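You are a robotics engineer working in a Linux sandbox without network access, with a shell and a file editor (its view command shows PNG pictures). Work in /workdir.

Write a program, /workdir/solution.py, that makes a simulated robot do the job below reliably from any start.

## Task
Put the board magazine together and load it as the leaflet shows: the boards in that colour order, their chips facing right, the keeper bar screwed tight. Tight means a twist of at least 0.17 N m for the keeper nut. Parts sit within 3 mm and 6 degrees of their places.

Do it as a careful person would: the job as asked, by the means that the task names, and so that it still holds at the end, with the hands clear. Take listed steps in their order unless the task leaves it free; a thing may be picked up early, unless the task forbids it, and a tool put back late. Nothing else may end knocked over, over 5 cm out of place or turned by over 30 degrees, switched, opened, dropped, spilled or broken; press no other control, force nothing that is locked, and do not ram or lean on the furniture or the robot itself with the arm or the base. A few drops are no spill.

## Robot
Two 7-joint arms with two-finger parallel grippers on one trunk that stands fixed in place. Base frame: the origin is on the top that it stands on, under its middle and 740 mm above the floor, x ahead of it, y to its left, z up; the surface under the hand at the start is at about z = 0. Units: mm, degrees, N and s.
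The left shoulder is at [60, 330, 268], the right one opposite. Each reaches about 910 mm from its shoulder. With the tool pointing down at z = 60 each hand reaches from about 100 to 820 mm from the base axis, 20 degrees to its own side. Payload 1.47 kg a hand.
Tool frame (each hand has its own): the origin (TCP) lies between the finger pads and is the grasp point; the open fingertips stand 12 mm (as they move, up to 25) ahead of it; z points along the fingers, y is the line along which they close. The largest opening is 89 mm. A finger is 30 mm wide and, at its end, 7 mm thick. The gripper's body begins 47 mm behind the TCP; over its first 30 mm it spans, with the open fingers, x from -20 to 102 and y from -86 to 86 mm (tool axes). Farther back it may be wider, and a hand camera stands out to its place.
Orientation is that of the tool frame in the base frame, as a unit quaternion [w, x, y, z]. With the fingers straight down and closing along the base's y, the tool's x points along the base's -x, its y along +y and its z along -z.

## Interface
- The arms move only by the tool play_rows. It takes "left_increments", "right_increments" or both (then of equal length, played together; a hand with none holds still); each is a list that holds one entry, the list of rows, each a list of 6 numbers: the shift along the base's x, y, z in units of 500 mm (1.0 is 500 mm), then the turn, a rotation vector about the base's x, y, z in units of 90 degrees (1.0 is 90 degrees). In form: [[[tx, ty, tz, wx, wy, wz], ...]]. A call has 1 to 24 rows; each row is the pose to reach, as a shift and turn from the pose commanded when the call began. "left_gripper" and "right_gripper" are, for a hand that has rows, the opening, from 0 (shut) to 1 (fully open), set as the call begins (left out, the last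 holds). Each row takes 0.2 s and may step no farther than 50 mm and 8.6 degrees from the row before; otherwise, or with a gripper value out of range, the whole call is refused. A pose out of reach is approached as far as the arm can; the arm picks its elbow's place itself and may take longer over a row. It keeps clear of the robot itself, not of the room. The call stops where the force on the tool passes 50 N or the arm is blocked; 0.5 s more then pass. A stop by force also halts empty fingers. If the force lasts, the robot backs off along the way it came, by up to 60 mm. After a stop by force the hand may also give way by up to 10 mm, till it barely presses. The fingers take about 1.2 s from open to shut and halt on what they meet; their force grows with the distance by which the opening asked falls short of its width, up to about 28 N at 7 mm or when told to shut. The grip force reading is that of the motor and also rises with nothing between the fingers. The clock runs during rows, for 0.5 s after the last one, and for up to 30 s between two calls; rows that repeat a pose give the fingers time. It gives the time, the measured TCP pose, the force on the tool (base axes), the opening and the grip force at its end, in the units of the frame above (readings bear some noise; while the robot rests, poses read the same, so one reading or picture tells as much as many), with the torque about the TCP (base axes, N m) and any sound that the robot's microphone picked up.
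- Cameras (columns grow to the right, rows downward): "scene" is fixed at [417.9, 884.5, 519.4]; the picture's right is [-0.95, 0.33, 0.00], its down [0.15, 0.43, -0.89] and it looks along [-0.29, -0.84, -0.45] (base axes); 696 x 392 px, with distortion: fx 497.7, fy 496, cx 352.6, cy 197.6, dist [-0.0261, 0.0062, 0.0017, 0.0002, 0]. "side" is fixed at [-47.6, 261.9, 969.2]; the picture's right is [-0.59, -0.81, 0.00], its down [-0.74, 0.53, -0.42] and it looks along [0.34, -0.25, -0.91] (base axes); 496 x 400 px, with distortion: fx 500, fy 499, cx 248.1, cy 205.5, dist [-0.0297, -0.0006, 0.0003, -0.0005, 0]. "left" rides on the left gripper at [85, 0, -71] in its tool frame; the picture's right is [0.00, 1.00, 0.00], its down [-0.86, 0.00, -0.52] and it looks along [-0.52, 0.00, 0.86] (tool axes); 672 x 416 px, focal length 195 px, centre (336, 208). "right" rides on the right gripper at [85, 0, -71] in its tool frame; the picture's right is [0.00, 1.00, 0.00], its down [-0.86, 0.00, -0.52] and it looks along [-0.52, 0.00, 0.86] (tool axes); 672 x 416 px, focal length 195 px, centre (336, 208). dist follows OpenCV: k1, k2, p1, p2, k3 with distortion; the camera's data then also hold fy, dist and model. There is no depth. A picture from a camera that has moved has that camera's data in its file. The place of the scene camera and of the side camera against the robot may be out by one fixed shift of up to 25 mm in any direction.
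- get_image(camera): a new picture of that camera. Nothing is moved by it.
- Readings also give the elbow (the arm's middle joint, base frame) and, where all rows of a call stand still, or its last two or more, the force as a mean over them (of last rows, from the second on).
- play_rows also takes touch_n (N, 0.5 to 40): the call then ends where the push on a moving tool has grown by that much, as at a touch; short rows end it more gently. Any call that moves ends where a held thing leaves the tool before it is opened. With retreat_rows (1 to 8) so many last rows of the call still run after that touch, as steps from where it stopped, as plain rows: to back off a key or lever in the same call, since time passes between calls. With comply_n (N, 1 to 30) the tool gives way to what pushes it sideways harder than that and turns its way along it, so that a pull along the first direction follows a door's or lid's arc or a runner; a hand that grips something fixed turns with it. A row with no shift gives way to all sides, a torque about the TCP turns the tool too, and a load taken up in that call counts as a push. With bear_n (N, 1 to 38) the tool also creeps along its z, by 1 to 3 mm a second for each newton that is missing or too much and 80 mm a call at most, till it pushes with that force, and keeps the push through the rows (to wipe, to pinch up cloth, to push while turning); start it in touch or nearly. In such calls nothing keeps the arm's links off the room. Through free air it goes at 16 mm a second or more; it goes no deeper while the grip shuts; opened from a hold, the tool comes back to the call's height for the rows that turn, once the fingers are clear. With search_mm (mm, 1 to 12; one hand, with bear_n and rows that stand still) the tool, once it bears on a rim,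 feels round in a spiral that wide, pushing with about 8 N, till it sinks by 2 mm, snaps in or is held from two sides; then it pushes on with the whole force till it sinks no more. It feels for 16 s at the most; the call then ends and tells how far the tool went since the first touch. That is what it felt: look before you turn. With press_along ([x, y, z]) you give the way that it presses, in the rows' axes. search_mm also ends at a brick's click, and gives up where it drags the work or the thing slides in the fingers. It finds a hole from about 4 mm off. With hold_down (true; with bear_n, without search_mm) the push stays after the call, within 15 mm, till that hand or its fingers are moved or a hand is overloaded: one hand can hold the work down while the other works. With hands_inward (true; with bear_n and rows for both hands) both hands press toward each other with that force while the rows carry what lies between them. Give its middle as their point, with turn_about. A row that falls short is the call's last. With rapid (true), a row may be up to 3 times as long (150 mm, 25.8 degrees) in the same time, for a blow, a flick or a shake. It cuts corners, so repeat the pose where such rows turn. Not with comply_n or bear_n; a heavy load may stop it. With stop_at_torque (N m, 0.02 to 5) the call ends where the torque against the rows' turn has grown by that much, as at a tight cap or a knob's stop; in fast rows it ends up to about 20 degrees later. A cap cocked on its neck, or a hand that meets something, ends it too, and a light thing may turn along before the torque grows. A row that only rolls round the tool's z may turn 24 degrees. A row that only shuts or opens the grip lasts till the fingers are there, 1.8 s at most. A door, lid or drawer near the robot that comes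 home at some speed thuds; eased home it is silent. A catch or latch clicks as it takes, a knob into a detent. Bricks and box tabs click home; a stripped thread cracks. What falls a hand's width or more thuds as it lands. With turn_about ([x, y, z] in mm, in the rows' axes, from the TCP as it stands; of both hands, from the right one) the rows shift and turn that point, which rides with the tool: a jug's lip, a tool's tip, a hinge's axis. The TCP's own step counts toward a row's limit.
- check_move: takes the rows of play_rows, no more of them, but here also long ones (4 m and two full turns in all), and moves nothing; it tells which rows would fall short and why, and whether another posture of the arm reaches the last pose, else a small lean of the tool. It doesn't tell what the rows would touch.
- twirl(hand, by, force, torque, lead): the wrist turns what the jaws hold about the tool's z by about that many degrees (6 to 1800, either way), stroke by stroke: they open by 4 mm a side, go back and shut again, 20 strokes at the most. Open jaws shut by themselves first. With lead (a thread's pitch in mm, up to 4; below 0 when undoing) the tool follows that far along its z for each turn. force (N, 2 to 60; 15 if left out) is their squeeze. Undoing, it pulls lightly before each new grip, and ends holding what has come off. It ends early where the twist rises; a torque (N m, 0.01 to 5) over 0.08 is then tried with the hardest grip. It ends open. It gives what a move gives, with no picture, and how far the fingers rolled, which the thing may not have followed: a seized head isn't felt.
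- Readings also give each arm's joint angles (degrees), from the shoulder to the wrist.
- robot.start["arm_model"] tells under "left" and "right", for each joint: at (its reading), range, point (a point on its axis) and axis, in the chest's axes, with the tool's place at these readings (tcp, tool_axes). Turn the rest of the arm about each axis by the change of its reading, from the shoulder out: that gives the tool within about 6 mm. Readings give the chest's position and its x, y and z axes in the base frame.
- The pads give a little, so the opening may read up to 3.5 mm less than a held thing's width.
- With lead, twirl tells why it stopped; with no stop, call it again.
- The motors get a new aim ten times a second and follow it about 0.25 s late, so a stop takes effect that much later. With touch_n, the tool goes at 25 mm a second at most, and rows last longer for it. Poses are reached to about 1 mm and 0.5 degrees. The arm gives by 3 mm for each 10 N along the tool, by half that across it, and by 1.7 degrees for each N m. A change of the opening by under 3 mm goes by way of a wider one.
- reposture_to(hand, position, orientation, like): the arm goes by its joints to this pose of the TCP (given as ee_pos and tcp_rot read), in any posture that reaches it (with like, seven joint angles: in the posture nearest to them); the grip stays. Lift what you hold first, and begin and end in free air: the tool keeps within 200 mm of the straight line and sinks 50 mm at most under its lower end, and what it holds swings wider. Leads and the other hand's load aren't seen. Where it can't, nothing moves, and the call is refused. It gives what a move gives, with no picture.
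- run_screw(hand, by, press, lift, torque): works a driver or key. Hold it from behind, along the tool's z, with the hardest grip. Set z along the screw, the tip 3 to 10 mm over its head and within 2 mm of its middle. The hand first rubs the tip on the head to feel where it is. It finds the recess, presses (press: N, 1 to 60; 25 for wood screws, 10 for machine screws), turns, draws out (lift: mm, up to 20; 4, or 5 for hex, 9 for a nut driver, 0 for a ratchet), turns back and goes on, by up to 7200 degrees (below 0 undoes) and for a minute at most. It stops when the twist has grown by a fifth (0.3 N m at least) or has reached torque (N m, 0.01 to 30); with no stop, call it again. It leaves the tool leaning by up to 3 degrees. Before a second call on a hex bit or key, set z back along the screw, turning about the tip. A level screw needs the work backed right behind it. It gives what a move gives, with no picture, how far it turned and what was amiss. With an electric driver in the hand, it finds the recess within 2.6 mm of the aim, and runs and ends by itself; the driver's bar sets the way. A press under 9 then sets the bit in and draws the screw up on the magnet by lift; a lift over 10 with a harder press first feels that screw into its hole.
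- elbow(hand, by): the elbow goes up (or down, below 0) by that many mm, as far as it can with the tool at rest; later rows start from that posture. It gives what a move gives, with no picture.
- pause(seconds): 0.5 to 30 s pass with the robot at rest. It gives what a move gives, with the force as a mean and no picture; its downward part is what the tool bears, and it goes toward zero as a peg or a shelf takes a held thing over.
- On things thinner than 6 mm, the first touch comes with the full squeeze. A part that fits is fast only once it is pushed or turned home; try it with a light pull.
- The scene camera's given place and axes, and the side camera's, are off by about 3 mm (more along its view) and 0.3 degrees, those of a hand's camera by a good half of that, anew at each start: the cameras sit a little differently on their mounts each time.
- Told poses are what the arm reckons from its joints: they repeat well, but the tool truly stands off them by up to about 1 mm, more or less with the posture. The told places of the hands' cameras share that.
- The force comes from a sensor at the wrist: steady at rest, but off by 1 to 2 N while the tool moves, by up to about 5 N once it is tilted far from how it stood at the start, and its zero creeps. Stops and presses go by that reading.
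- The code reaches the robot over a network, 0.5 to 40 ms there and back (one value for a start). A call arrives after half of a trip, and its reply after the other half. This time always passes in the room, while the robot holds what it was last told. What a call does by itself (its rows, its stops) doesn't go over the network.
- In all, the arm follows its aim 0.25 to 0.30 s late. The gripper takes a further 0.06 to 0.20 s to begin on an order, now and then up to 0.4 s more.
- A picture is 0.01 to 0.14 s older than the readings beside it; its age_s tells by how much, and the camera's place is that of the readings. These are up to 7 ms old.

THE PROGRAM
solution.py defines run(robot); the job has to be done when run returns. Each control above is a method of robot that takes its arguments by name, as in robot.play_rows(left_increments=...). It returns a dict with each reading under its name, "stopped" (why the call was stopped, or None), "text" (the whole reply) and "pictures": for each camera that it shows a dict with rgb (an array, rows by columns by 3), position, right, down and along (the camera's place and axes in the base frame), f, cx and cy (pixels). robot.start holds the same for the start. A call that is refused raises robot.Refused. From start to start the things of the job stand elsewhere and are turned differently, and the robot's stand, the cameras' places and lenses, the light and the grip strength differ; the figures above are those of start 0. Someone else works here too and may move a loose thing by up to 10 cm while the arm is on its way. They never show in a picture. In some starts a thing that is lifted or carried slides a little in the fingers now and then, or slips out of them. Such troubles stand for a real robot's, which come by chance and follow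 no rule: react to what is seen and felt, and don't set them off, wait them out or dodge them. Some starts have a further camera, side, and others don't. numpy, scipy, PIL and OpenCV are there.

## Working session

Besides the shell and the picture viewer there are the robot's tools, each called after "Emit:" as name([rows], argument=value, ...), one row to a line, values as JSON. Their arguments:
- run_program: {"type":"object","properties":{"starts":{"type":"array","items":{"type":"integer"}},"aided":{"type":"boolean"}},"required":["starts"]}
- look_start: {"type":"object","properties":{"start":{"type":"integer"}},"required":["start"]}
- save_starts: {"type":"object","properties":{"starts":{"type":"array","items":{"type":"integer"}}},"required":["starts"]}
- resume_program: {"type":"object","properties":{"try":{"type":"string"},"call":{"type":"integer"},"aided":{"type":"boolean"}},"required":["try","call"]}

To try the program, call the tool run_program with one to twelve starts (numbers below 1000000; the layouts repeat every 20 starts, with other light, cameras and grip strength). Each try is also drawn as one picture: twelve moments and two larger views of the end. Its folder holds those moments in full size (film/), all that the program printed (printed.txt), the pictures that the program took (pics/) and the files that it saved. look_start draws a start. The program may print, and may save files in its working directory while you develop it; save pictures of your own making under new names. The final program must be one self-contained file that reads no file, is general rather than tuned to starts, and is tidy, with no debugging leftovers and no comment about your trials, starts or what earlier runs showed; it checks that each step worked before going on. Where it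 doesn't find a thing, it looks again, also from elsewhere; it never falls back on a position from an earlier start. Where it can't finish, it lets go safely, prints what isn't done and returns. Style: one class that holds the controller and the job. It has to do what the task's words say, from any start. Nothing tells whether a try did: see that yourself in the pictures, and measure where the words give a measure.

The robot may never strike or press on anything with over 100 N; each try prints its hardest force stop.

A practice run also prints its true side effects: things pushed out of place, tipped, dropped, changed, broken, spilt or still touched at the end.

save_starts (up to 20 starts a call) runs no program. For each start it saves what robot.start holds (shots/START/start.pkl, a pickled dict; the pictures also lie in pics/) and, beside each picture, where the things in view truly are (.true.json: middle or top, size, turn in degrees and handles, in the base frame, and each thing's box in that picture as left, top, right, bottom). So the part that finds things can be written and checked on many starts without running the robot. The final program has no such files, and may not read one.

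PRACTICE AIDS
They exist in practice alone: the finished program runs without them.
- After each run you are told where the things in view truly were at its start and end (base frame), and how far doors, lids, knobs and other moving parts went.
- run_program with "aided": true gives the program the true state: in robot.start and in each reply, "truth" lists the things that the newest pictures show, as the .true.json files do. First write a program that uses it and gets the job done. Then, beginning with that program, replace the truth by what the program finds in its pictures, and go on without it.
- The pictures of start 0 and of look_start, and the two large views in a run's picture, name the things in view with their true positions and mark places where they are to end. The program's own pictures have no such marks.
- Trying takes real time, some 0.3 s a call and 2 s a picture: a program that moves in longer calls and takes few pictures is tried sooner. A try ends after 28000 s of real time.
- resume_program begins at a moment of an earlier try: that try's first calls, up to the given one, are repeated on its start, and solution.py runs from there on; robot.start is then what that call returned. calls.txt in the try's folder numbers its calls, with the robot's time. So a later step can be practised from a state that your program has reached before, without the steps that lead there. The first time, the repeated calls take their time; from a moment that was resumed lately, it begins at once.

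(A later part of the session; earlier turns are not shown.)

Emit:
run_program(starts=[300,301,302,303,304,305,306,307,310,312,315,319])

```text
start 300: the program ran to its end; ended at 1533 s after 674 calls; force stops 0; side effects: none; picture: runs/037_start300/film.png
truly, at the start (base frame, mm): grooved wall middle [394.0, 120.0, 44.0], turned -90.0 degrees; grooved wall middle [366.0, 120.0, 44.0], turned 90.0 degrees; green finished board middle [360.0, 396.0, 52.0], turned 0.0 degrees; green finished board middle [280.0, -84.0, 52.0], turned 0.0 degrees; blue finished board middle [360.0, -164.0, 52.0], turned 0.0 degrees; red finished board middle [280.0, 316.0, 52.0], turned 0.0 degrees; green finished board middle [280.0, -164.0, 52.0], turned 0.0 degrees; blue finished board middle [280.0, 396.0, 52.0], turned 0.0 degrees; blue finished board middle [360.0, 316.0, 52.0], turned 0.0 degrees; red finished board middle [360.0, -84.0, 52.0], turned 0.0 degrees; end plate middle [198.0, 345.0, 30.0], turned -90.0 degrees; end plate middle [198.0, -105.0, 30.0], turned -90.0 degrees; keeper bar middle [322.0, 120.0, 20.0], turned -90.0 degrees; keeper nut middle [55.0, 450.0, 7.0], turned 145.0 degrees; keeper nut middle [100.0, -4.0, 7.0], turned 68.0 degrees; board magazine leaflet middle [528.0, 108.0, 133.0], turned -90.0 degrees
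truly, at the end (base frame, mm): grooved wall middle [271.0, 120.0, 50.0], turned -90.0 degrees; grooved wall middle [197.0, 120.0, 50.0], turned 90.0 degrees; green finished board middle [234.0, 107.0, 72.0], turned 0.0 degrees; green finished board middle [234.0, 195.0, 72.0], turned 0.0 degrees; blue finished board middle [234.0, 151.0, 72.0], turned 0.0 degrees; red finished board middle [234.0, 41.0, 72.0], turned 0.0 degrees; green finished board middle [234.0, 173.0, 72.0], turned 0.0 degrees; blue finished board middle [233.0, 85.0, 72.0], turned 0.0 degrees; blue finished board middle [234.0, 63.0, 72.0], turned 0.0 degrees; red finished board middle [234.0, 129.0, 72.0], turned 0.0 degrees; end plate middle [234.0, 215.0, 64.0], turned -180.0 degrees; end plate middle [234.0, 26.0, 64.0], turned 0.0 degrees; keeper bar middle [234.0, 120.0, 121.0], turned -90.0 degrees; keeper nut middle [234.0, 244.0, 132.0], turned 4.0 degrees; keeper nut middle [234.0, -4.0, 132.0], turned 83.0 degrees
the leaflet shows green, green, blue, red, green, blue, blue, red
the wall slipped out; trying again
the board slipped out; trying again
the keeper nut has turned in the fingers; trying again
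the magazine is built, loaded and screwed tight

start 301: the program ran to its end; ended at 1611 s after 712 calls; force stops 0; side effects: none; picture: runs/037_start301/film.png
truly, at the start (base frame, mm): grooved wall middle [394.0, 120.0, 44.0], turned -90.0 degrees; grooved wall middle [366.0, 120.0, 44.0], turned 90.0 degrees; green finished board middle [360.0, 396.0, 52.0], turned 0.0 degrees; green finished board middle [280.0, -84.0, 52.0], turned 0.0 degrees; blue finished board middle [360.0, -164.0, 52.0], turned 0.0 degrees; red finished board middle [280.0, 316.0, 52.0], turned 0.0 degrees; green finished board middle [280.0, -164.0, 52.0], turned 0.0 degrees; blue finished board middle [280.0, 396.0, 52.0], turned 0.0 degrees; blue finished board middle [360.0, 316.0, 52.0], turned 0.0 degrees; red finished board middle [360.0, -84.0, 52.0], turned 0.0 degrees; end plate middle [198.0, 345.0, 30.0], turned -90.0 degrees; end plate middle [198.0, -105.0, 30.0], turned -90.0 degrees; keeper bar middle [322.0, 120.0, 20.0], turned -90.0 degrees; keeper nut middle [34.0, 207.0, 7.0], turned -114.0 degrees; keeper nut middle [152.0, -248.0, 7.0], turned 1.0 degrees; board magazine leaflet middle [539.0, 98.0, 133.0], turned -87.0 degrees
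truly, at the end (base frame, mm): grooved wall middle [271.0, 120.0, 50.0], turned -90.0 degrees; grooved wall middle [197.0, 120.0, 50.0], turned 90.0 degrees; green finished board middle [234.0, 107.0, 72.0], turned 0.0 degrees; green finished board middle [234.0, 195.0, 72.0], turned 0.0 degrees; blue finished board middle [234.0, 151.0, 72.0], turned 0.0 degrees; red finished board middle [234.0, 41.0, 72.0], turned 0.0 degrees; green finished board middle [234.0, 173.0, 72.0], turned 0.0 degrees; blue finished board middle [234.0, 85.0, 72.0], turned 0.0 degrees; blue finished board middle [234.0, 63.0, 72.0], turned 0.0 degrees; red finished board middle [234.0, 129.0, 72.0], turned 0.0 degrees; end plate middle [234.0, 215.0, 64.0], turned -180.0 degrees; end plate middle [234.0, 25.0, 64.0], turned 0.0 degrees; keeper bar middle [233.0, 121.0, 121.0], turned -90.0 degrees; keeper nut middle [234.0, 244.0, 132.0], turned -138.0 degrees; keeper nut middle [234.0, -4.0, 132.0], turned 3.0 degrees
the leaflet shows green, green, blue, red, green, blue, blue, red
the board slipped out; trying again
the board slipped out; trying again
the keeper nut is not where it was; trying again
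the magazine is built, loaded and screwed tight

start 302: the program ran to its end; ended at 1212 s after 544 calls; force stops 0; side effects: none; picture: runs/037_start302/film.png
truly, at the start (base frame, mm): grooved wall middle [394.0, 70.0, 44.0], turned -90.0 degrees; grooved wall middle [366.0, 70.0, 44.0], turned 90.0 degrees; green finished board middle [360.0, 346.0, 52.0], turned 0.0 degrees; green finished board middle [280.0, -134.0, 52.0], turned 0.0 degrees; blue finished board middle [360.0, -214.0, 52.0], turned 0.0 degrees; red finished board middle [280.0, 266.0, 52.0], turned 0.0 degrees; green finished board middle [280.0, -214.0, 52.0], turned 0.0 degrees; blue finished board middle [280.0, 346.0, 52.0], turned 0.0 degrees; blue finished board middle [360.0, 266.0, 52.0], turned 0.0 degrees; red finished board middle [360.0, -134.0, 52.0], turned 0.0 degrees; end plate middle [198.0, 295.0, 30.0], turned -90.0 degrees; end plate middle [198.0, -155.0, 30.0], turned -90.0 degrees; keeper bar middle [322.0, 70.0, 20.0], turned -90.0 degrees; keeper nut middle [463.0, 398.0, 7.0], turned 125.0 degrees; keeper nut middle [396.0, -268.0, 15.0], turned -56.0 degrees; board magazine leaflet middle [550.0, 98.0, 133.0], turned -93.0 degrees
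truly, at the end (base frame, mm): grooved wall middle [271.0, 70.0, 50.0], turned -90.0 degrees; grooved wall middle [197.0, 70.0, 50.0], turned 90.0 degrees; green finished board middle [234.0, 57.0, 72.0], turned 0.0 degrees; green finished board middle [234.0, 145.0, 72.0], turned 0.0 degrees; blue finished board middle [234.0, 101.0, 72.0], turned 0.0 degrees; red finished board middle [234.0, -9.0, 72.0], turned 0.0 degrees; green finished board middle [234.0, 123.0, 72.0], turned 0.0 degrees; blue finished board middle [234.0, 35.0, 72.0], turned 0.0 degrees; blue finished board middle [234.0, 13.0, 72.0], turned 0.0 degrees; red finished board middle [234.0, 79.0, 72.0], turned 0.0 degrees; end plate middle [234.0, 165.0, 64.0], turned 180.0 degrees; end plate middle [234.0, -25.0, 64.0], turned 0.0 degrees; keeper bar middle [234.0, 70.0, 121.0], turned -90.0 degrees; keeper nut middle [234.0, 194.0, 132.0], turned 28.0 degrees; keeper nut middle [234.0, -54.0, 132.0], turned -57.0 degrees
the leaflet shows green, green, blue, red, green, blue, blue, red
the magazine is built, loaded and screwed tight

start 303: the program ran to its end; ended at 1151 s after 527 calls; force stops 0; side effects: none; picture: runs/037_start303/film.png
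truly, at the start (base frame, mm): grooved wall middle [394.0, 20.0, 44.0], turned -90.0 degrees; grooved wall middle [366.0, 20.0, 44.0], turned 90.0 degrees; green finished board middle [360.0, 296.0, 52.0], turned 0.0 degrees; green finished board middle [280.0, -184.0, 52.0], turned 0.0 degrees; blue finished board middle [360.0, -264.0, 52.0], turned 0.0 degrees; red finished board middle [280.0, 216.0, 52.0], turned 0.0 degrees; green finished board middle [280.0, -264.0, 52.0], turned 0.0 degrees; blue finished board middle [280.0, 296.0, 52.0], turned 0.0 degrees; blue finished board middle [360.0, 216.0, 52.0], turned 0.0 degrees; red finished board middle [360.0, -184.0, 52.0], turned 0.0 degrees; end plate middle [198.0, 245.0, 30.0], turned -90.0 degrees; end plate middle [198.0, -205.0, 30.0], turned -90.0 degrees; keeper bar middle [322.0, 20.0, 20.0], turned -90.0 degrees; keeper nut middle [346.0, 349.0, 15.0], turned -52.0 degrees; keeper nut middle [459.0, -249.0, 7.0], turned -135.0 degrees; board magazine leaflet middle [564.0, 51.0, 133.0], turned -89.0 degrees
truly, at the end (base frame, mm): grooved wall middle [271.0, 20.0, 50.0], turned -90.0 degrees; grooved wall middle [197.0, 20.0, 50.0], turned 90.0 degrees; green finished board middle [234.0, 7.0, 72.0], turned 0.0 degrees; green finished board middle [234.0, 95.0, 72.0], turned 0.0 degrees; blue finished board middle [234.0, 51.0, 72.0], turned 0.0 degrees; red finished board middle [235.0, -59.0, 72.0], turned 0.0 degrees; green finished board middle [234.0, 73.0, 72.0], turned 0.0 degrees; blue finished board middle [234.0, -15.0, 72.0], turned 0.0 degrees; blue finished board middle [234.0, -37.0, 72.0], turned 0.0 degrees; red finished board middle [234.0, 29.0, 72.0], turned 0.0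 degrees; end plate middle [234.0, 115.0, 64.0], turned 180.0 degrees; end plate middle [234.0, -74.0, 64.0], turned 0.0 degrees; keeper bar middle [234.0, 20.0, 121.0], turned -90.0 degrees; keeper nut middle [234.0, 144.0, 132.0], turned -126.0 degrees; keeper nut middle [234.0, -104.0, 132.0], turned -110.0 degrees
the leaflet shows green, green, blue, red, green, blue, blue, red
the magazine is built, loaded and screwed tight

start 304: the program ran to its end; ended at 1269 s after 649 calls; force stops 0; side effects: none; picture: runs/037_start304/film.png
truly, at the start (base frame, mm): grooved wall middle [394.0, 120.0, 44.0], turned -90.0 degrees; grooved wall middle [366.0, 120.0, 44.0], turned 90.0 degrees; green finished board middle [360.0, 396.0, 52.0], turned 0.0 degrees; green finished board middle [280.0, -84.0, 52.0], turned 0.0 degrees; blue finished board middle [360.0, -164.0, 52.0], turned 0.0 degrees; red finished board middle [280.0, 316.0, 52.0], turned 0.0 degrees; green finished board middle [280.0, -164.0, 52.0], turned 0.0 degrees; blue finished board middle [280.0, 396.0, 52.0], turned 0.0 degrees; blue finished board middle [360.0, 316.0, 52.0], turned 0.0 degrees; red finished board middle [360.0, -84.0, 52.0], turned 0.0 degrees; end plate middle [198.0, 345.0, 30.0], turned -90.0 degrees; end plate middle [198.0, -105.0, 30.0], turned -90.0 degrees; keeper bar middle [322.0, 120.0, 20.0], turned -90.0 degrees; keeper nut middle [164.0, 488.0, 10.0], turned 6.0 degrees; keeper nut middle [70.0, -218.0, 7.0], turned -98.0 degrees; board magazine leaflet middle [542.0, 133.0, 133.0], turned -94.0 degrees
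truly, at the end (base frame, mm): grooved wall middle [271.0, 120.0, 50.0], turned -90.0 degrees; grooved wall middle [197.0, 120.0, 50.0], turned 90.0 degrees; green finished board middle [234.0, 107.0, 72.0], turned 0.0 degrees; green finished board middle [234.0, 195.0, 72.0], turned 0.0 degrees; blue finished board middle [234.0, 151.0, 72.0], turned 0.0 degrees; red finished board middle [234.0, 41.0, 72.0], turned 0.0 degrees; green finished board middle [234.0, 173.0, 72.0], turned 0.0 degrees; blue finished board middle [234.0, 85.0, 72.0], turned 0.0 degrees; blue finished board middle [234.0, 63.0, 72.0], turned 0.0 degrees; red finished board middle [234.0, 129.0, 72.0], turned 0.0 degrees; end plate middle [234.0, 215.0, 64.0], turned 180.0 degrees; end plate middle [234.0, 25.0, 64.0], turned 0.0 degrees; keeper bar middle [234.0, 120.0, 121.0], turned -90.0 degrees; keeper nut middle [234.0, 244.0, 132.0], turned -58.0 degrees; keeper nut middle [234.0, -4.0, 132.0], turned -81.0 degrees
the leaflet shows green, green, blue, red, green, blue, blue, red
the left hand has no free way; trying again
the left hand has no free way; trying again
the magazine is built, loaded and screwed tight

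start 305: the program ran to its end; ended at 1241 s after 553 calls; force stops 0; side effects: none; picture: runs/037_start305/film.png
truly, at the start (base frame, mm): grooved wall middle [444.0, 70.0, 44.0], turned -90.0 degrees; grooved wall middle [416.0, 70.0, 44.0], turned 90.0 degrees; green finished board middle [410.0, 346.0, 52.0], turned 0.0 degrees; green finished board middle [330.0, -134.0, 52.0], turned 0.0 degrees; blue finished board middle [410.0, -214.0, 52.0], turned 0.0 degrees; red finished board middle [330.0, 266.0, 52.0], turned 0.0 degrees; green finished board middle [330.0, -214.0, 52.0], turned 0.0 degrees; blue finished board middle [330.0, 346.0, 52.0], turned 0.0 degrees; blue finished board middle [410.0, 266.0, 52.0], turned 0.0 degrees; red finished board middle [410.0, -134.0, 52.0], turned 0.0 degrees; end plate middle [248.0, 295.0, 30.0], turned -90.0 degrees; end plate middle [248.0, -155.0, 30.0], turned -90.0 degrees; keeper bar middle [372.0, 70.0, 20.0], turned -90.0 degrees; keeper nut middle [135.0, 59.0, 7.0], turned -1.0 degrees; keeper nut middle [38.0, -127.0, 7.0], turned -157.0 degrees; board magazine leaflet middle [596.0, 99.0, 133.0], turned -87.0 degrees
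truly, at the end (base frame, mm): grooved wall middle [321.0, 70.0, 50.0], turned -90.0 degrees; grooved wall middle [247.0, 70.0, 50.0], turned 90.0 degrees; green finished board middle [284.0, 57.0, 72.0], turned 0.0 degrees; green finished board middle [284.0, 145.0, 72.0], turned 0.0 degrees; blue finished board middle [284.0, 101.0, 72.0], turned 0.0 degrees; red finished board middle [284.0, -9.0, 72.0], turned 0.0 degrees; green finished board middle [284.0, 123.0, 72.0], turned 0.0 degrees; blue finished board middle [284.0, 35.0, 72.0], turned 0.0 degrees; blue finished board middle [284.0, 13.0, 72.0], turned 0.0 degrees; red finished board middle [284.0, 79.0, 72.0], turned 0.0 degrees; end plate middle [284.0, 165.0, 64.0], turned -180.0 degrees; end plate middle [284.0, -24.0, 64.0], turned 0.0 degrees; keeper bar middle [284.0, 70.0, 121.0], turned -90.0 degrees; keeper nut middle [284.0, 194.0, 132.0], turned -27.0 degrees; keeper nut middle [284.0, -54.0, 132.0], turned -153.0 degrees
the leaflet shows green, green, blue, red, green, blue, blue, red
the magazine is built, loaded and screwed tight

start 306: the program ran to its end; ended at 1259 s after 563 calls; force stops 0; side effects: none; picture: runs/037_start306/film.png
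truly, at the start (base frame, mm): grooved wall middle [444.0, 20.0, 44.0], turned -90.0 degrees; grooved wall middle [416.0, 20.0, 44.0], turned 90.0 degrees; green finished board middle [410.0, 296.0, 52.0], turned 0.0 degrees; green finished board middle [330.0, -184.0, 52.0], turned 0.0 degrees; blue finished board middle [410.0, -264.0, 52.0], turned 0.0 degrees; red finished board middle [330.0, 216.0, 52.0], turned 0.0 degrees; green finished board middle [330.0, -264.0, 52.0], turned 0.0 degrees; blue finished board middle [330.0, 296.0, 52.0], turned 0.0 degrees; blue finished board middle [410.0, 216.0, 52.0], turned 0.0 degrees; red finished board middle [410.0, -184.0, 52.0], turned 0.0 degrees; end plate middle [248.0, 245.0, 30.0], turned -90.0 degrees; end plate middle [248.0, -205.0, 30.0], turned -90.0 degrees; keeper bar middle [372.0, 20.0, 20.0], turned -90.0 degrees; keeper nut middle [533.0, 275.0, 7.0], turned 158.0 degrees; keeper nut middle [174.0, -312.0, 7.0], turned 143.0 degrees; board magazine leaflet middle [580.0, -27.0, 133.0], turned -89.0 degrees
truly, at the end (base frame, mm): grooved wall middle [321.0, 20.0, 50.0], turned -90.0 degrees; grooved wall middle [247.0, 20.0, 50.0], turned 90.0 degrees; green finished board middle [284.0, 7.0, 72.0], turned 0.0 degrees; green finished board middle [284.0, 95.0, 72.0], turned 0.0 degrees; blue finished board middle [284.0, 51.0, 72.0], turned 0.0 degrees; red finished board middle [284.0, -59.0, 72.0], turned 0.0 degrees; green finished board middle [284.0, 73.0, 72.0], turned 0.0 degrees; blue finished board middle [284.0, -15.0, 72.0], turned 0.0 degrees; blue finished board middle [284.0, -37.0, 72.0], turned 0.0 degrees; red finished board middle [284.0, 29.0, 72.0], turned 0.0 degrees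; end plate middle [284.0, 115.0, 64.0], turned 180.0 degrees; end plate middle [284.0, -75.0, 64.0], turned 0.0 degrees; keeper bar middle [284.0, 19.0, 121.0], turned -90.0 degrees; keeper nut middle [284.0, 144.0, 132.0], turned 43.0 degrees; keeper nut middle [284.0, -104.0, 132.0], turned 140.0 degrees
the leaflet shows green, green, blue, red, green, blue, blue, red
the magazine is built, loaded and screwed tight

start 307: the program ran to its end; ended at 1311 s after 608 calls; force stops 0; side effects: none; picture: runs/037_start307/film.png
truly, at the start (base frame, mm): grooved wall middle [394.0, 170.0, 44.0], turned -90.0 degrees; grooved wall middle [366.0, 170.0, 44.0], turned 90.0 degrees; green finished board middle [360.0, 446.0, 52.0], turned 0.0 degrees; green finished board middle [280.0, -34.0, 52.0], turned 0.0 degrees; blue finished board middle [360.0, -114.0, 52.0], turned 0.0 degrees; red finished board middle [280.0, 366.0, 52.0], turned 0.0 degrees; green finished board middle [280.0, -114.0, 52.0], turned 0.0 degrees; blue finished board middle [280.0, 446.0, 52.0], turned 0.0 degrees; blue finished board middle [360.0, 366.0, 52.0], turned 0.0 degrees; red finished board middle [360.0, -34.0, 52.0], turned 0.0 degrees; end plate middle [198.0, 395.0, 30.0], turned -90.0 degrees; end plate middle [198.0, -55.0, 30.0], turned -90.0 degrees; keeper bar middle [322.0, 170.0, 20.0], turned -90.0 degrees; keeper nut middle [235.0, 512.0, 15.0], turned -152.0 degrees; keeper nut middle [79.0, -234.0, 7.0], turned -135.0 degrees; board magazine leaflet middle [551.0, 133.0, 133.0], turned -93.0 degrees
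truly, at the end (base frame, mm): grooved wall middle [271.0, 170.0, 50.0], turned -90.0 degrees; grooved wall middle [197.0, 170.0, 50.0], turned 90.0 degrees; green finished board middle [235.0, 157.0, 72.0], turned 0.0 degrees; green finished board middle [234.0, 245.0, 72.0], turned 0.0 degrees; blue finished board middle [234.0, 201.0, 72.0], turned 0.0 degrees; red finished board middle [234.0, 91.0, 72.0], turned 0.0 degrees; green finished board middle [234.0, 223.0, 72.0], turned 0.0 degrees; blue finished board middle [235.0, 135.0, 72.0], turned 0.0 degrees; blue finished board middle [234.0, 113.0, 72.0], turned 0.0 degrees; red finished board middle [234.0, 179.0, 72.0], turned 0.0 degrees; end plate middle [234.0, 265.0, 64.0], turned -180.0 degrees; end plate middle [234.0, 75.0, 64.0], turned 0.0 degrees; keeper bar middle [234.0, 170.0, 121.0], turned -90.0 degrees; keeper nut middle [234.0, 294.0, 132.0], turned 117.0 degrees; keeper nut middle [234.0, 46.0, 132.0], turned 77.0 degrees
the leaflet shows green, green, blue, red, green, blue, blue, red
the left hand has no free way; trying again
the magazine is built, loaded and screwed tight

start 310: the program ran to its end; ended at 1275 s after 577 calls; force stops 0; side effects: none; picture: runs/037_start310/film.png
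truly, at the start (base frame, mm): grooved wall middle [394.0, 120.0, 44.0], turned -90.0 degrees; grooved wall middle [366.0, 120.0, 44.0], turned 90.0 degrees; green finished board middle [360.0, 396.0, 52.0], turned 0.0 degrees; green finished board middle [280.0, -84.0, 52.0], turned 0.0 degrees; blue finished board middle [360.0, -164.0, 52.0], turned 0.0 degrees; red finished board middle [280.0, 316.0, 52.0], turned 0.0 degrees; green finished board middle [280.0, -164.0, 52.0], turned 0.0 degrees; blue finished board middle [280.0, 396.0, 52.0], turned 0.0 degrees; blue finished board middle [360.0, 316.0, 52.0], turned 0.0 degrees; red finished board middle [360.0, -84.0, 52.0], turned 0.0 degrees; end plate middle [198.0, 345.0, 30.0], turned -90.0 degrees; end plate middle [198.0, -105.0, 30.0], turned -90.0 degrees; keeper bar middle [322.0, 120.0, 20.0], turned -90.0 degrees; keeper nut middle [382.0, 442.0, 15.0], turned 123.0 degrees; keeper nut middle [403.0, -27.0, 15.0], turned 59.0 degrees; board magazine leaflet middle [558.0, 191.0, 133.0], turned -92.0 degrees
truly, at the end (base frame, mm): grooved wall middle [271.0, 120.0, 50.0], turned -90.0 degrees; grooved wall middle [197.0, 120.0, 50.0], turned 90.0 degrees; green finished board middle [233.0, 107.0, 72.0], turned 0.0 degrees; green finished board middle [234.0, 195.0, 72.0], turned 0.0 degrees; blue finished board middle [234.0, 151.0, 72.0], turned 0.0 degrees; red finished board middle [233.0, 41.0, 72.0], turned 0.0 degrees; green finished board middle [234.0, 173.0, 72.0], turned 0.0 degrees; blue finished board middle [234.0, 85.0, 72.0], turned 0.0 degrees; blue finished board middle [234.0, 63.0, 72.0], turned 0.0 degrees; red finished board middle [234.0, 129.0, 72.0], turned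 0.0 degrees; end plate middle [234.0, 215.0, 64.0], turned 180.0 degrees; end plate middle [234.0, 25.0, 64.0], turned 0.0 degrees; keeper bar middle [233.0, 120.0, 121.0], turned -90.0 degrees; keeper nut middle [234.0, 244.0, 132.0], turned 100.0 degrees; keeper nut middle [234.0, -4.0, 132.0], turned 59.0 degrees
the leaflet shows green, green, blue, red, green, blue, blue, red
the end plate slipped out; trying again
the magazine is built, loaded and screwed tight

start 312: the program ran to its end; ended at 1323 s after 588 calls; force stops 0; side effects: none; picture: runs/037_start312/film.png
truly, at the start (base frame, mm): grooved wall middle [394.0, 70.0, 44.0], turned -90.0 degrees; grooved wall middle [366.0, 70.0, 44.0], turned 90.0 degrees; green finished board middle [360.0, 346.0, 52.0], turned 0.0 degrees; green finished board middle [280.0, -134.0, 52.0], turned 0.0 degrees; blue finished board middle [360.0, -214.0, 52.0], turned 0.0 degrees; red finished board middle [280.0, 266.0, 52.0], turned 0.0 degrees; green finished board middle [280.0, -214.0, 52.0], turned 0.0 degrees; blue finished board middle [280.0, 346.0, 52.0], turned 0.0 degrees; blue finished board middle [360.0, 266.0, 52.0], turned 0.0 degrees; red finished board middle [360.0, -134.0, 52.0], turned 0.0 degrees; end plate middle [198.0, 295.0, 30.0], turned -90.0 degrees; end plate middle [198.0, -155.0, 30.0], turned -90.0 degrees; keeper bar middle [322.0, 70.0, 20.0], turned -90.0 degrees; keeper nut middle [180.0, 464.0, 7.0], turned -67.0 degrees; keeper nut middle [218.0, -278.0, 15.0], turned 87.0 degrees; board magazine leaflet middle [553.0, 48.0, 133.0], turned -90.0 degrees
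truly, at the end (base frame, mm): grooved wall middle [271.0, 70.0, 50.0], turned -90.0 degrees; grooved wall middle [197.0, 70.0, 50.0], turned 90.0 degrees; green finished board middle [234.0, 57.0, 72.0], turned 0.0 degrees; green finished board middle [234.0, 145.0, 72.0], turned 0.0 degrees; blue finished board middle [234.0, 101.0, 72.0], turned 0.0 degrees; red finished board middle [233.0, -9.0, 72.0], turned 0.0 degrees; green finished board middle [234.0, 123.0, 72.0], turned 0.0 degrees; blue finished board middle [233.0, 35.0, 72.0], turned 0.0 degrees; blue finished board middle [234.0, 13.0, 72.0], turned 0.0 degrees; red finished board middle [234.0, 79.0, 72.0], turned 0.0 degrees; end plate middle [234.0, 165.0, 64.0], turned 180.0 degrees; end plate middle [233.0, -24.0, 64.0], turned 0.0 degrees; keeper bar middle [234.0, 70.0, 121.0], turned -90.0 degrees; keeper nut middle [234.0, 194.0, 132.0], turned 153.0 degrees; keeper nut middle [234.0, -54.0, 132.0], turned 130.0 degrees
the leaflet shows green, green, blue, red, green, blue, blue, red
the keeper nut slipped out; trying again
the magazine is built, loaded and screwed tight

start 315: the program ran to its end; ended at 1339 s after 594 calls; force stops 0; side effects: none; picture: runs/037_start315/film.png
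truly, at the start (base frame, mm): grooved wall middle [394.0, 120.0, 44.0], turned -90.0 degrees; grooved wall middle [366.0, 120.0, 44.0], turned 90.0 degrees; green finished board middle [360.0, 396.0, 52.0], turned 0.0 degrees; green finished board middle [280.0, -84.0, 52.0], turned 0.0 degrees; blue finished board middle [360.0, -164.0, 52.0], turned 0.0 degrees; red finished board middle [280.0, 316.0, 52.0], turned 0.0 degrees; green finished board middle [280.0, -164.0, 52.0], turned 0.0 degrees; blue finished board middle [280.0, 396.0, 52.0], turned 0.0 degrees; blue finished board middle [360.0, 316.0, 52.0], turned 0.0 degrees; red finished board middle [360.0, -84.0, 52.0], turned 0.0 degrees; end plate middle [198.0, 345.0, 30.0], turned -90.0 degrees; end plate middle [198.0, -105.0, 30.0], turned -90.0 degrees; keeper bar middle [322.0, 120.0, 20.0], turned -90.0 degrees; keeper nut middle [408.0, 281.0, 15.0], turned 100.0 degrees; keeper nut middle [320.0, -248.0, 10.0], turned 132.0 degrees; board magazine leaflet middle [546.0, 130.0, 133.0], turned -86.0 degrees
truly, at the end (base frame, mm): grooved wall middle [271.0, 120.0, 50.0], turned -90.0 degrees; grooved wall middle [197.0, 120.0, 50.0], turned 90.0 degrees; green finished board middle [234.0, 107.0, 72.0], turned 0.0 degrees; green finished board middle [234.0, 195.0, 72.0], turned 0.0 degrees; blue finished board middle [234.0, 151.0, 72.0], turned 0.0 degrees; red finished board middle [235.0, 41.0, 72.0], turned 0.0 degrees; green finished board middle [234.0, 173.0, 72.0], turned 0.0 degrees; blue finished board middle [234.0, 85.0, 72.0], turned 0.0 degrees; blue finished board middle [234.0, 63.0, 72.0], turned 0.0 degrees; red finished board middle [234.0, 129.0, 72.0], turned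 0.0 degrees; end plate middle [234.0, 215.0, 64.0], turned -180.0 degrees; end plate middle [234.0, 25.0, 64.0], turned 0.0 degrees; keeper bar middle [234.0, 120.0, 121.0], turned -90.0 degrees; keeper nut middle [234.0, 244.0, 132.0], turned 39.0 degrees; keeper nut middle [234.0, -4.0, 132.0], turned -34.0 degrees
the leaflet shows green, green, blue, red, green, blue, blue, red
the keeper bar slipped out; trying again
the keeper nut slipped out; trying again
the magazine is built, loaded and screwed tight

start 319: the program ran to its end; ended at 1157 s after 522 calls; force stops 0; side effects: none; picture: runs/037_start319/film.png
truly, at the start (base frame, mm): grooved wall middle [394.0, 120.0, 44.0], turned -90.0 degrees; grooved wall middle [366.0, 120.0, 44.0], turned 90.0 degrees; green finished board middle [360.0, 396.0, 52.0], turned 0.0 degrees; green finished board middle [280.0, -84.0, 52.0], turned 0.0 degrees; blue finished board middle [360.0, -164.0, 52.0], turned 0.0 degrees; red finished board middle [280.0, 316.0, 52.0], turned 0.0 degrees; green finished board middle [280.0, -164.0, 52.0], turned 0.0 degrees; blue finished board middle [280.0, 396.0, 52.0], turned 0.0 degrees; blue finished board middle [360.0, 316.0, 52.0], turned 0.0 degrees; red finished board middle [360.0, -84.0, 52.0], turned 0.0 degrees; end plate middle [198.0, 345.0, 30.0], turned -90.0 degrees; end plate middle [198.0, -105.0, 30.0], turned -90.0 degrees; keeper bar middle [322.0, 120.0, 20.0], turned -90.0 degrees; keeper nut middle [262.0, 534.0, 7.0], turned -137.0 degrees; keeper nut middle [278.0, -290.0, 7.0], turned -41.0 degrees; board magazine leaflet middle [550.0, 85.0, 133.0], turned -90.0 degrees
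truly, at the end (base frame, mm): grooved wall middle [271.0, 120.0, 50.0], turned -90.0 degrees; grooved wall middle [197.0, 120.0, 50.0], turned 90.0 degrees; green finished board middle [234.0, 107.0, 72.0], turned 0.0 degrees; green finished board middle [234.0, 195.0, 72.0], turned 0.0 degrees; blue finished board middle [233.0, 151.0, 72.0], turned 0.0 degrees; red finished board middle [233.0, 41.0, 72.0], turned 0.0 degrees; green finished board middle [234.0, 173.0, 72.0], turned 0.0 degrees; blue finished board middle [234.0, 85.0, 72.0], turned 0.0 degrees; blue finished board middle [234.0, 63.0, 72.0], turned 0.0 degrees; red finished board middle [234.0, 129.0, 72.0], turned 0.0 degrees; end plate middle [234.0, 215.0, 64.0], turned 180.0 degrees; end plate middle [234.0, 26.0, 64.0], turned 0.0 degrees; keeper bar middle [234.0, 120.0, 121.0], turned -90.0 degrees; keeper nut middle [234.0, 244.0, 132.0], turned 137.0 degrees; keeper nut middle [234.0, -4.0, 132.0], turned 3.0 degrees
the leaflet shows green, green, blue, red, green, blue, blue, red
the magazine is built, loaded and screwed tight
```

View /workdir/runs/037_start315/film.png

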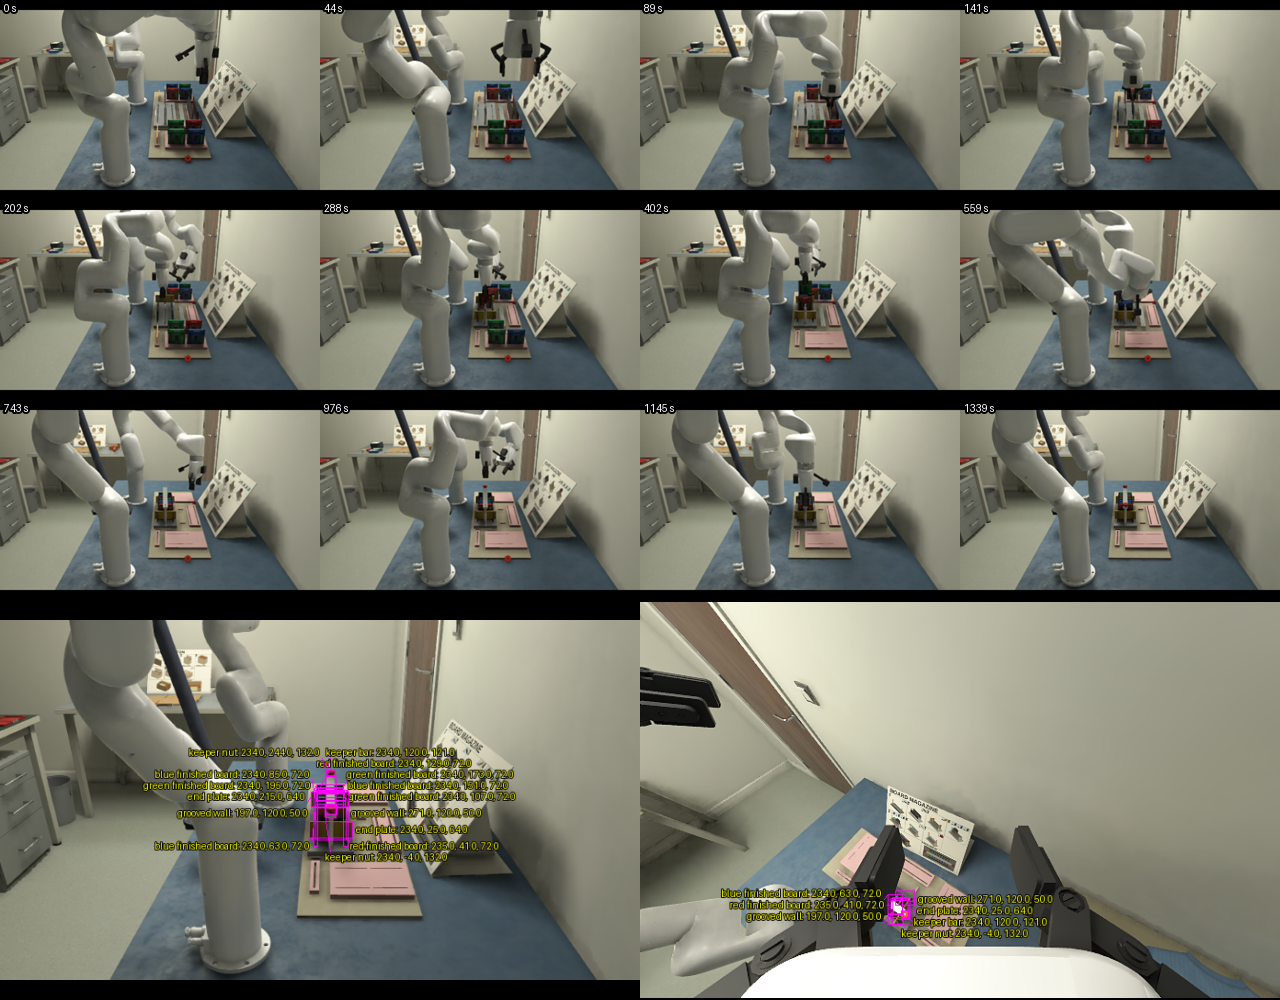

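```bash
cd /workdir; cmp solution.py final_037.py && cmp solution.py runs/037_start315/solution.py && echo same; ls runs/037_start300/pics | tail -8; ls runs/037_start300/film; for d in runs/037_*; do echo $d $(grep -c twirl $d/calls.txt) $(grep -c "slipped" $d/printed.txt); done
```

```text
same
702_right.json
702_right.png
709_left.json
709_left.png
722_left.json
722_left.png
723_right.json
723_right.png
00_0s.png
01_41s.png
02_85s.png
03_148s.png
04_227s.png
05_325s.png
06_510s.png
07_701s.png
08_915s.png
09_1125s.png
10_1316s.png
11_1533s.png
runs/037_start300 6 2
runs/037_start301 6 2
runs/037_start302 6 0
runs/037_start303 6 0
runs/037_start304 6 0
runs/037_start305 6 0
runs/037_start306 6 0
runs/037_start307 6 0
runs/037_start310 6 1
runs/037_start312 6 1
runs/037_start315 6 2
runs/037_start319 6 0
```

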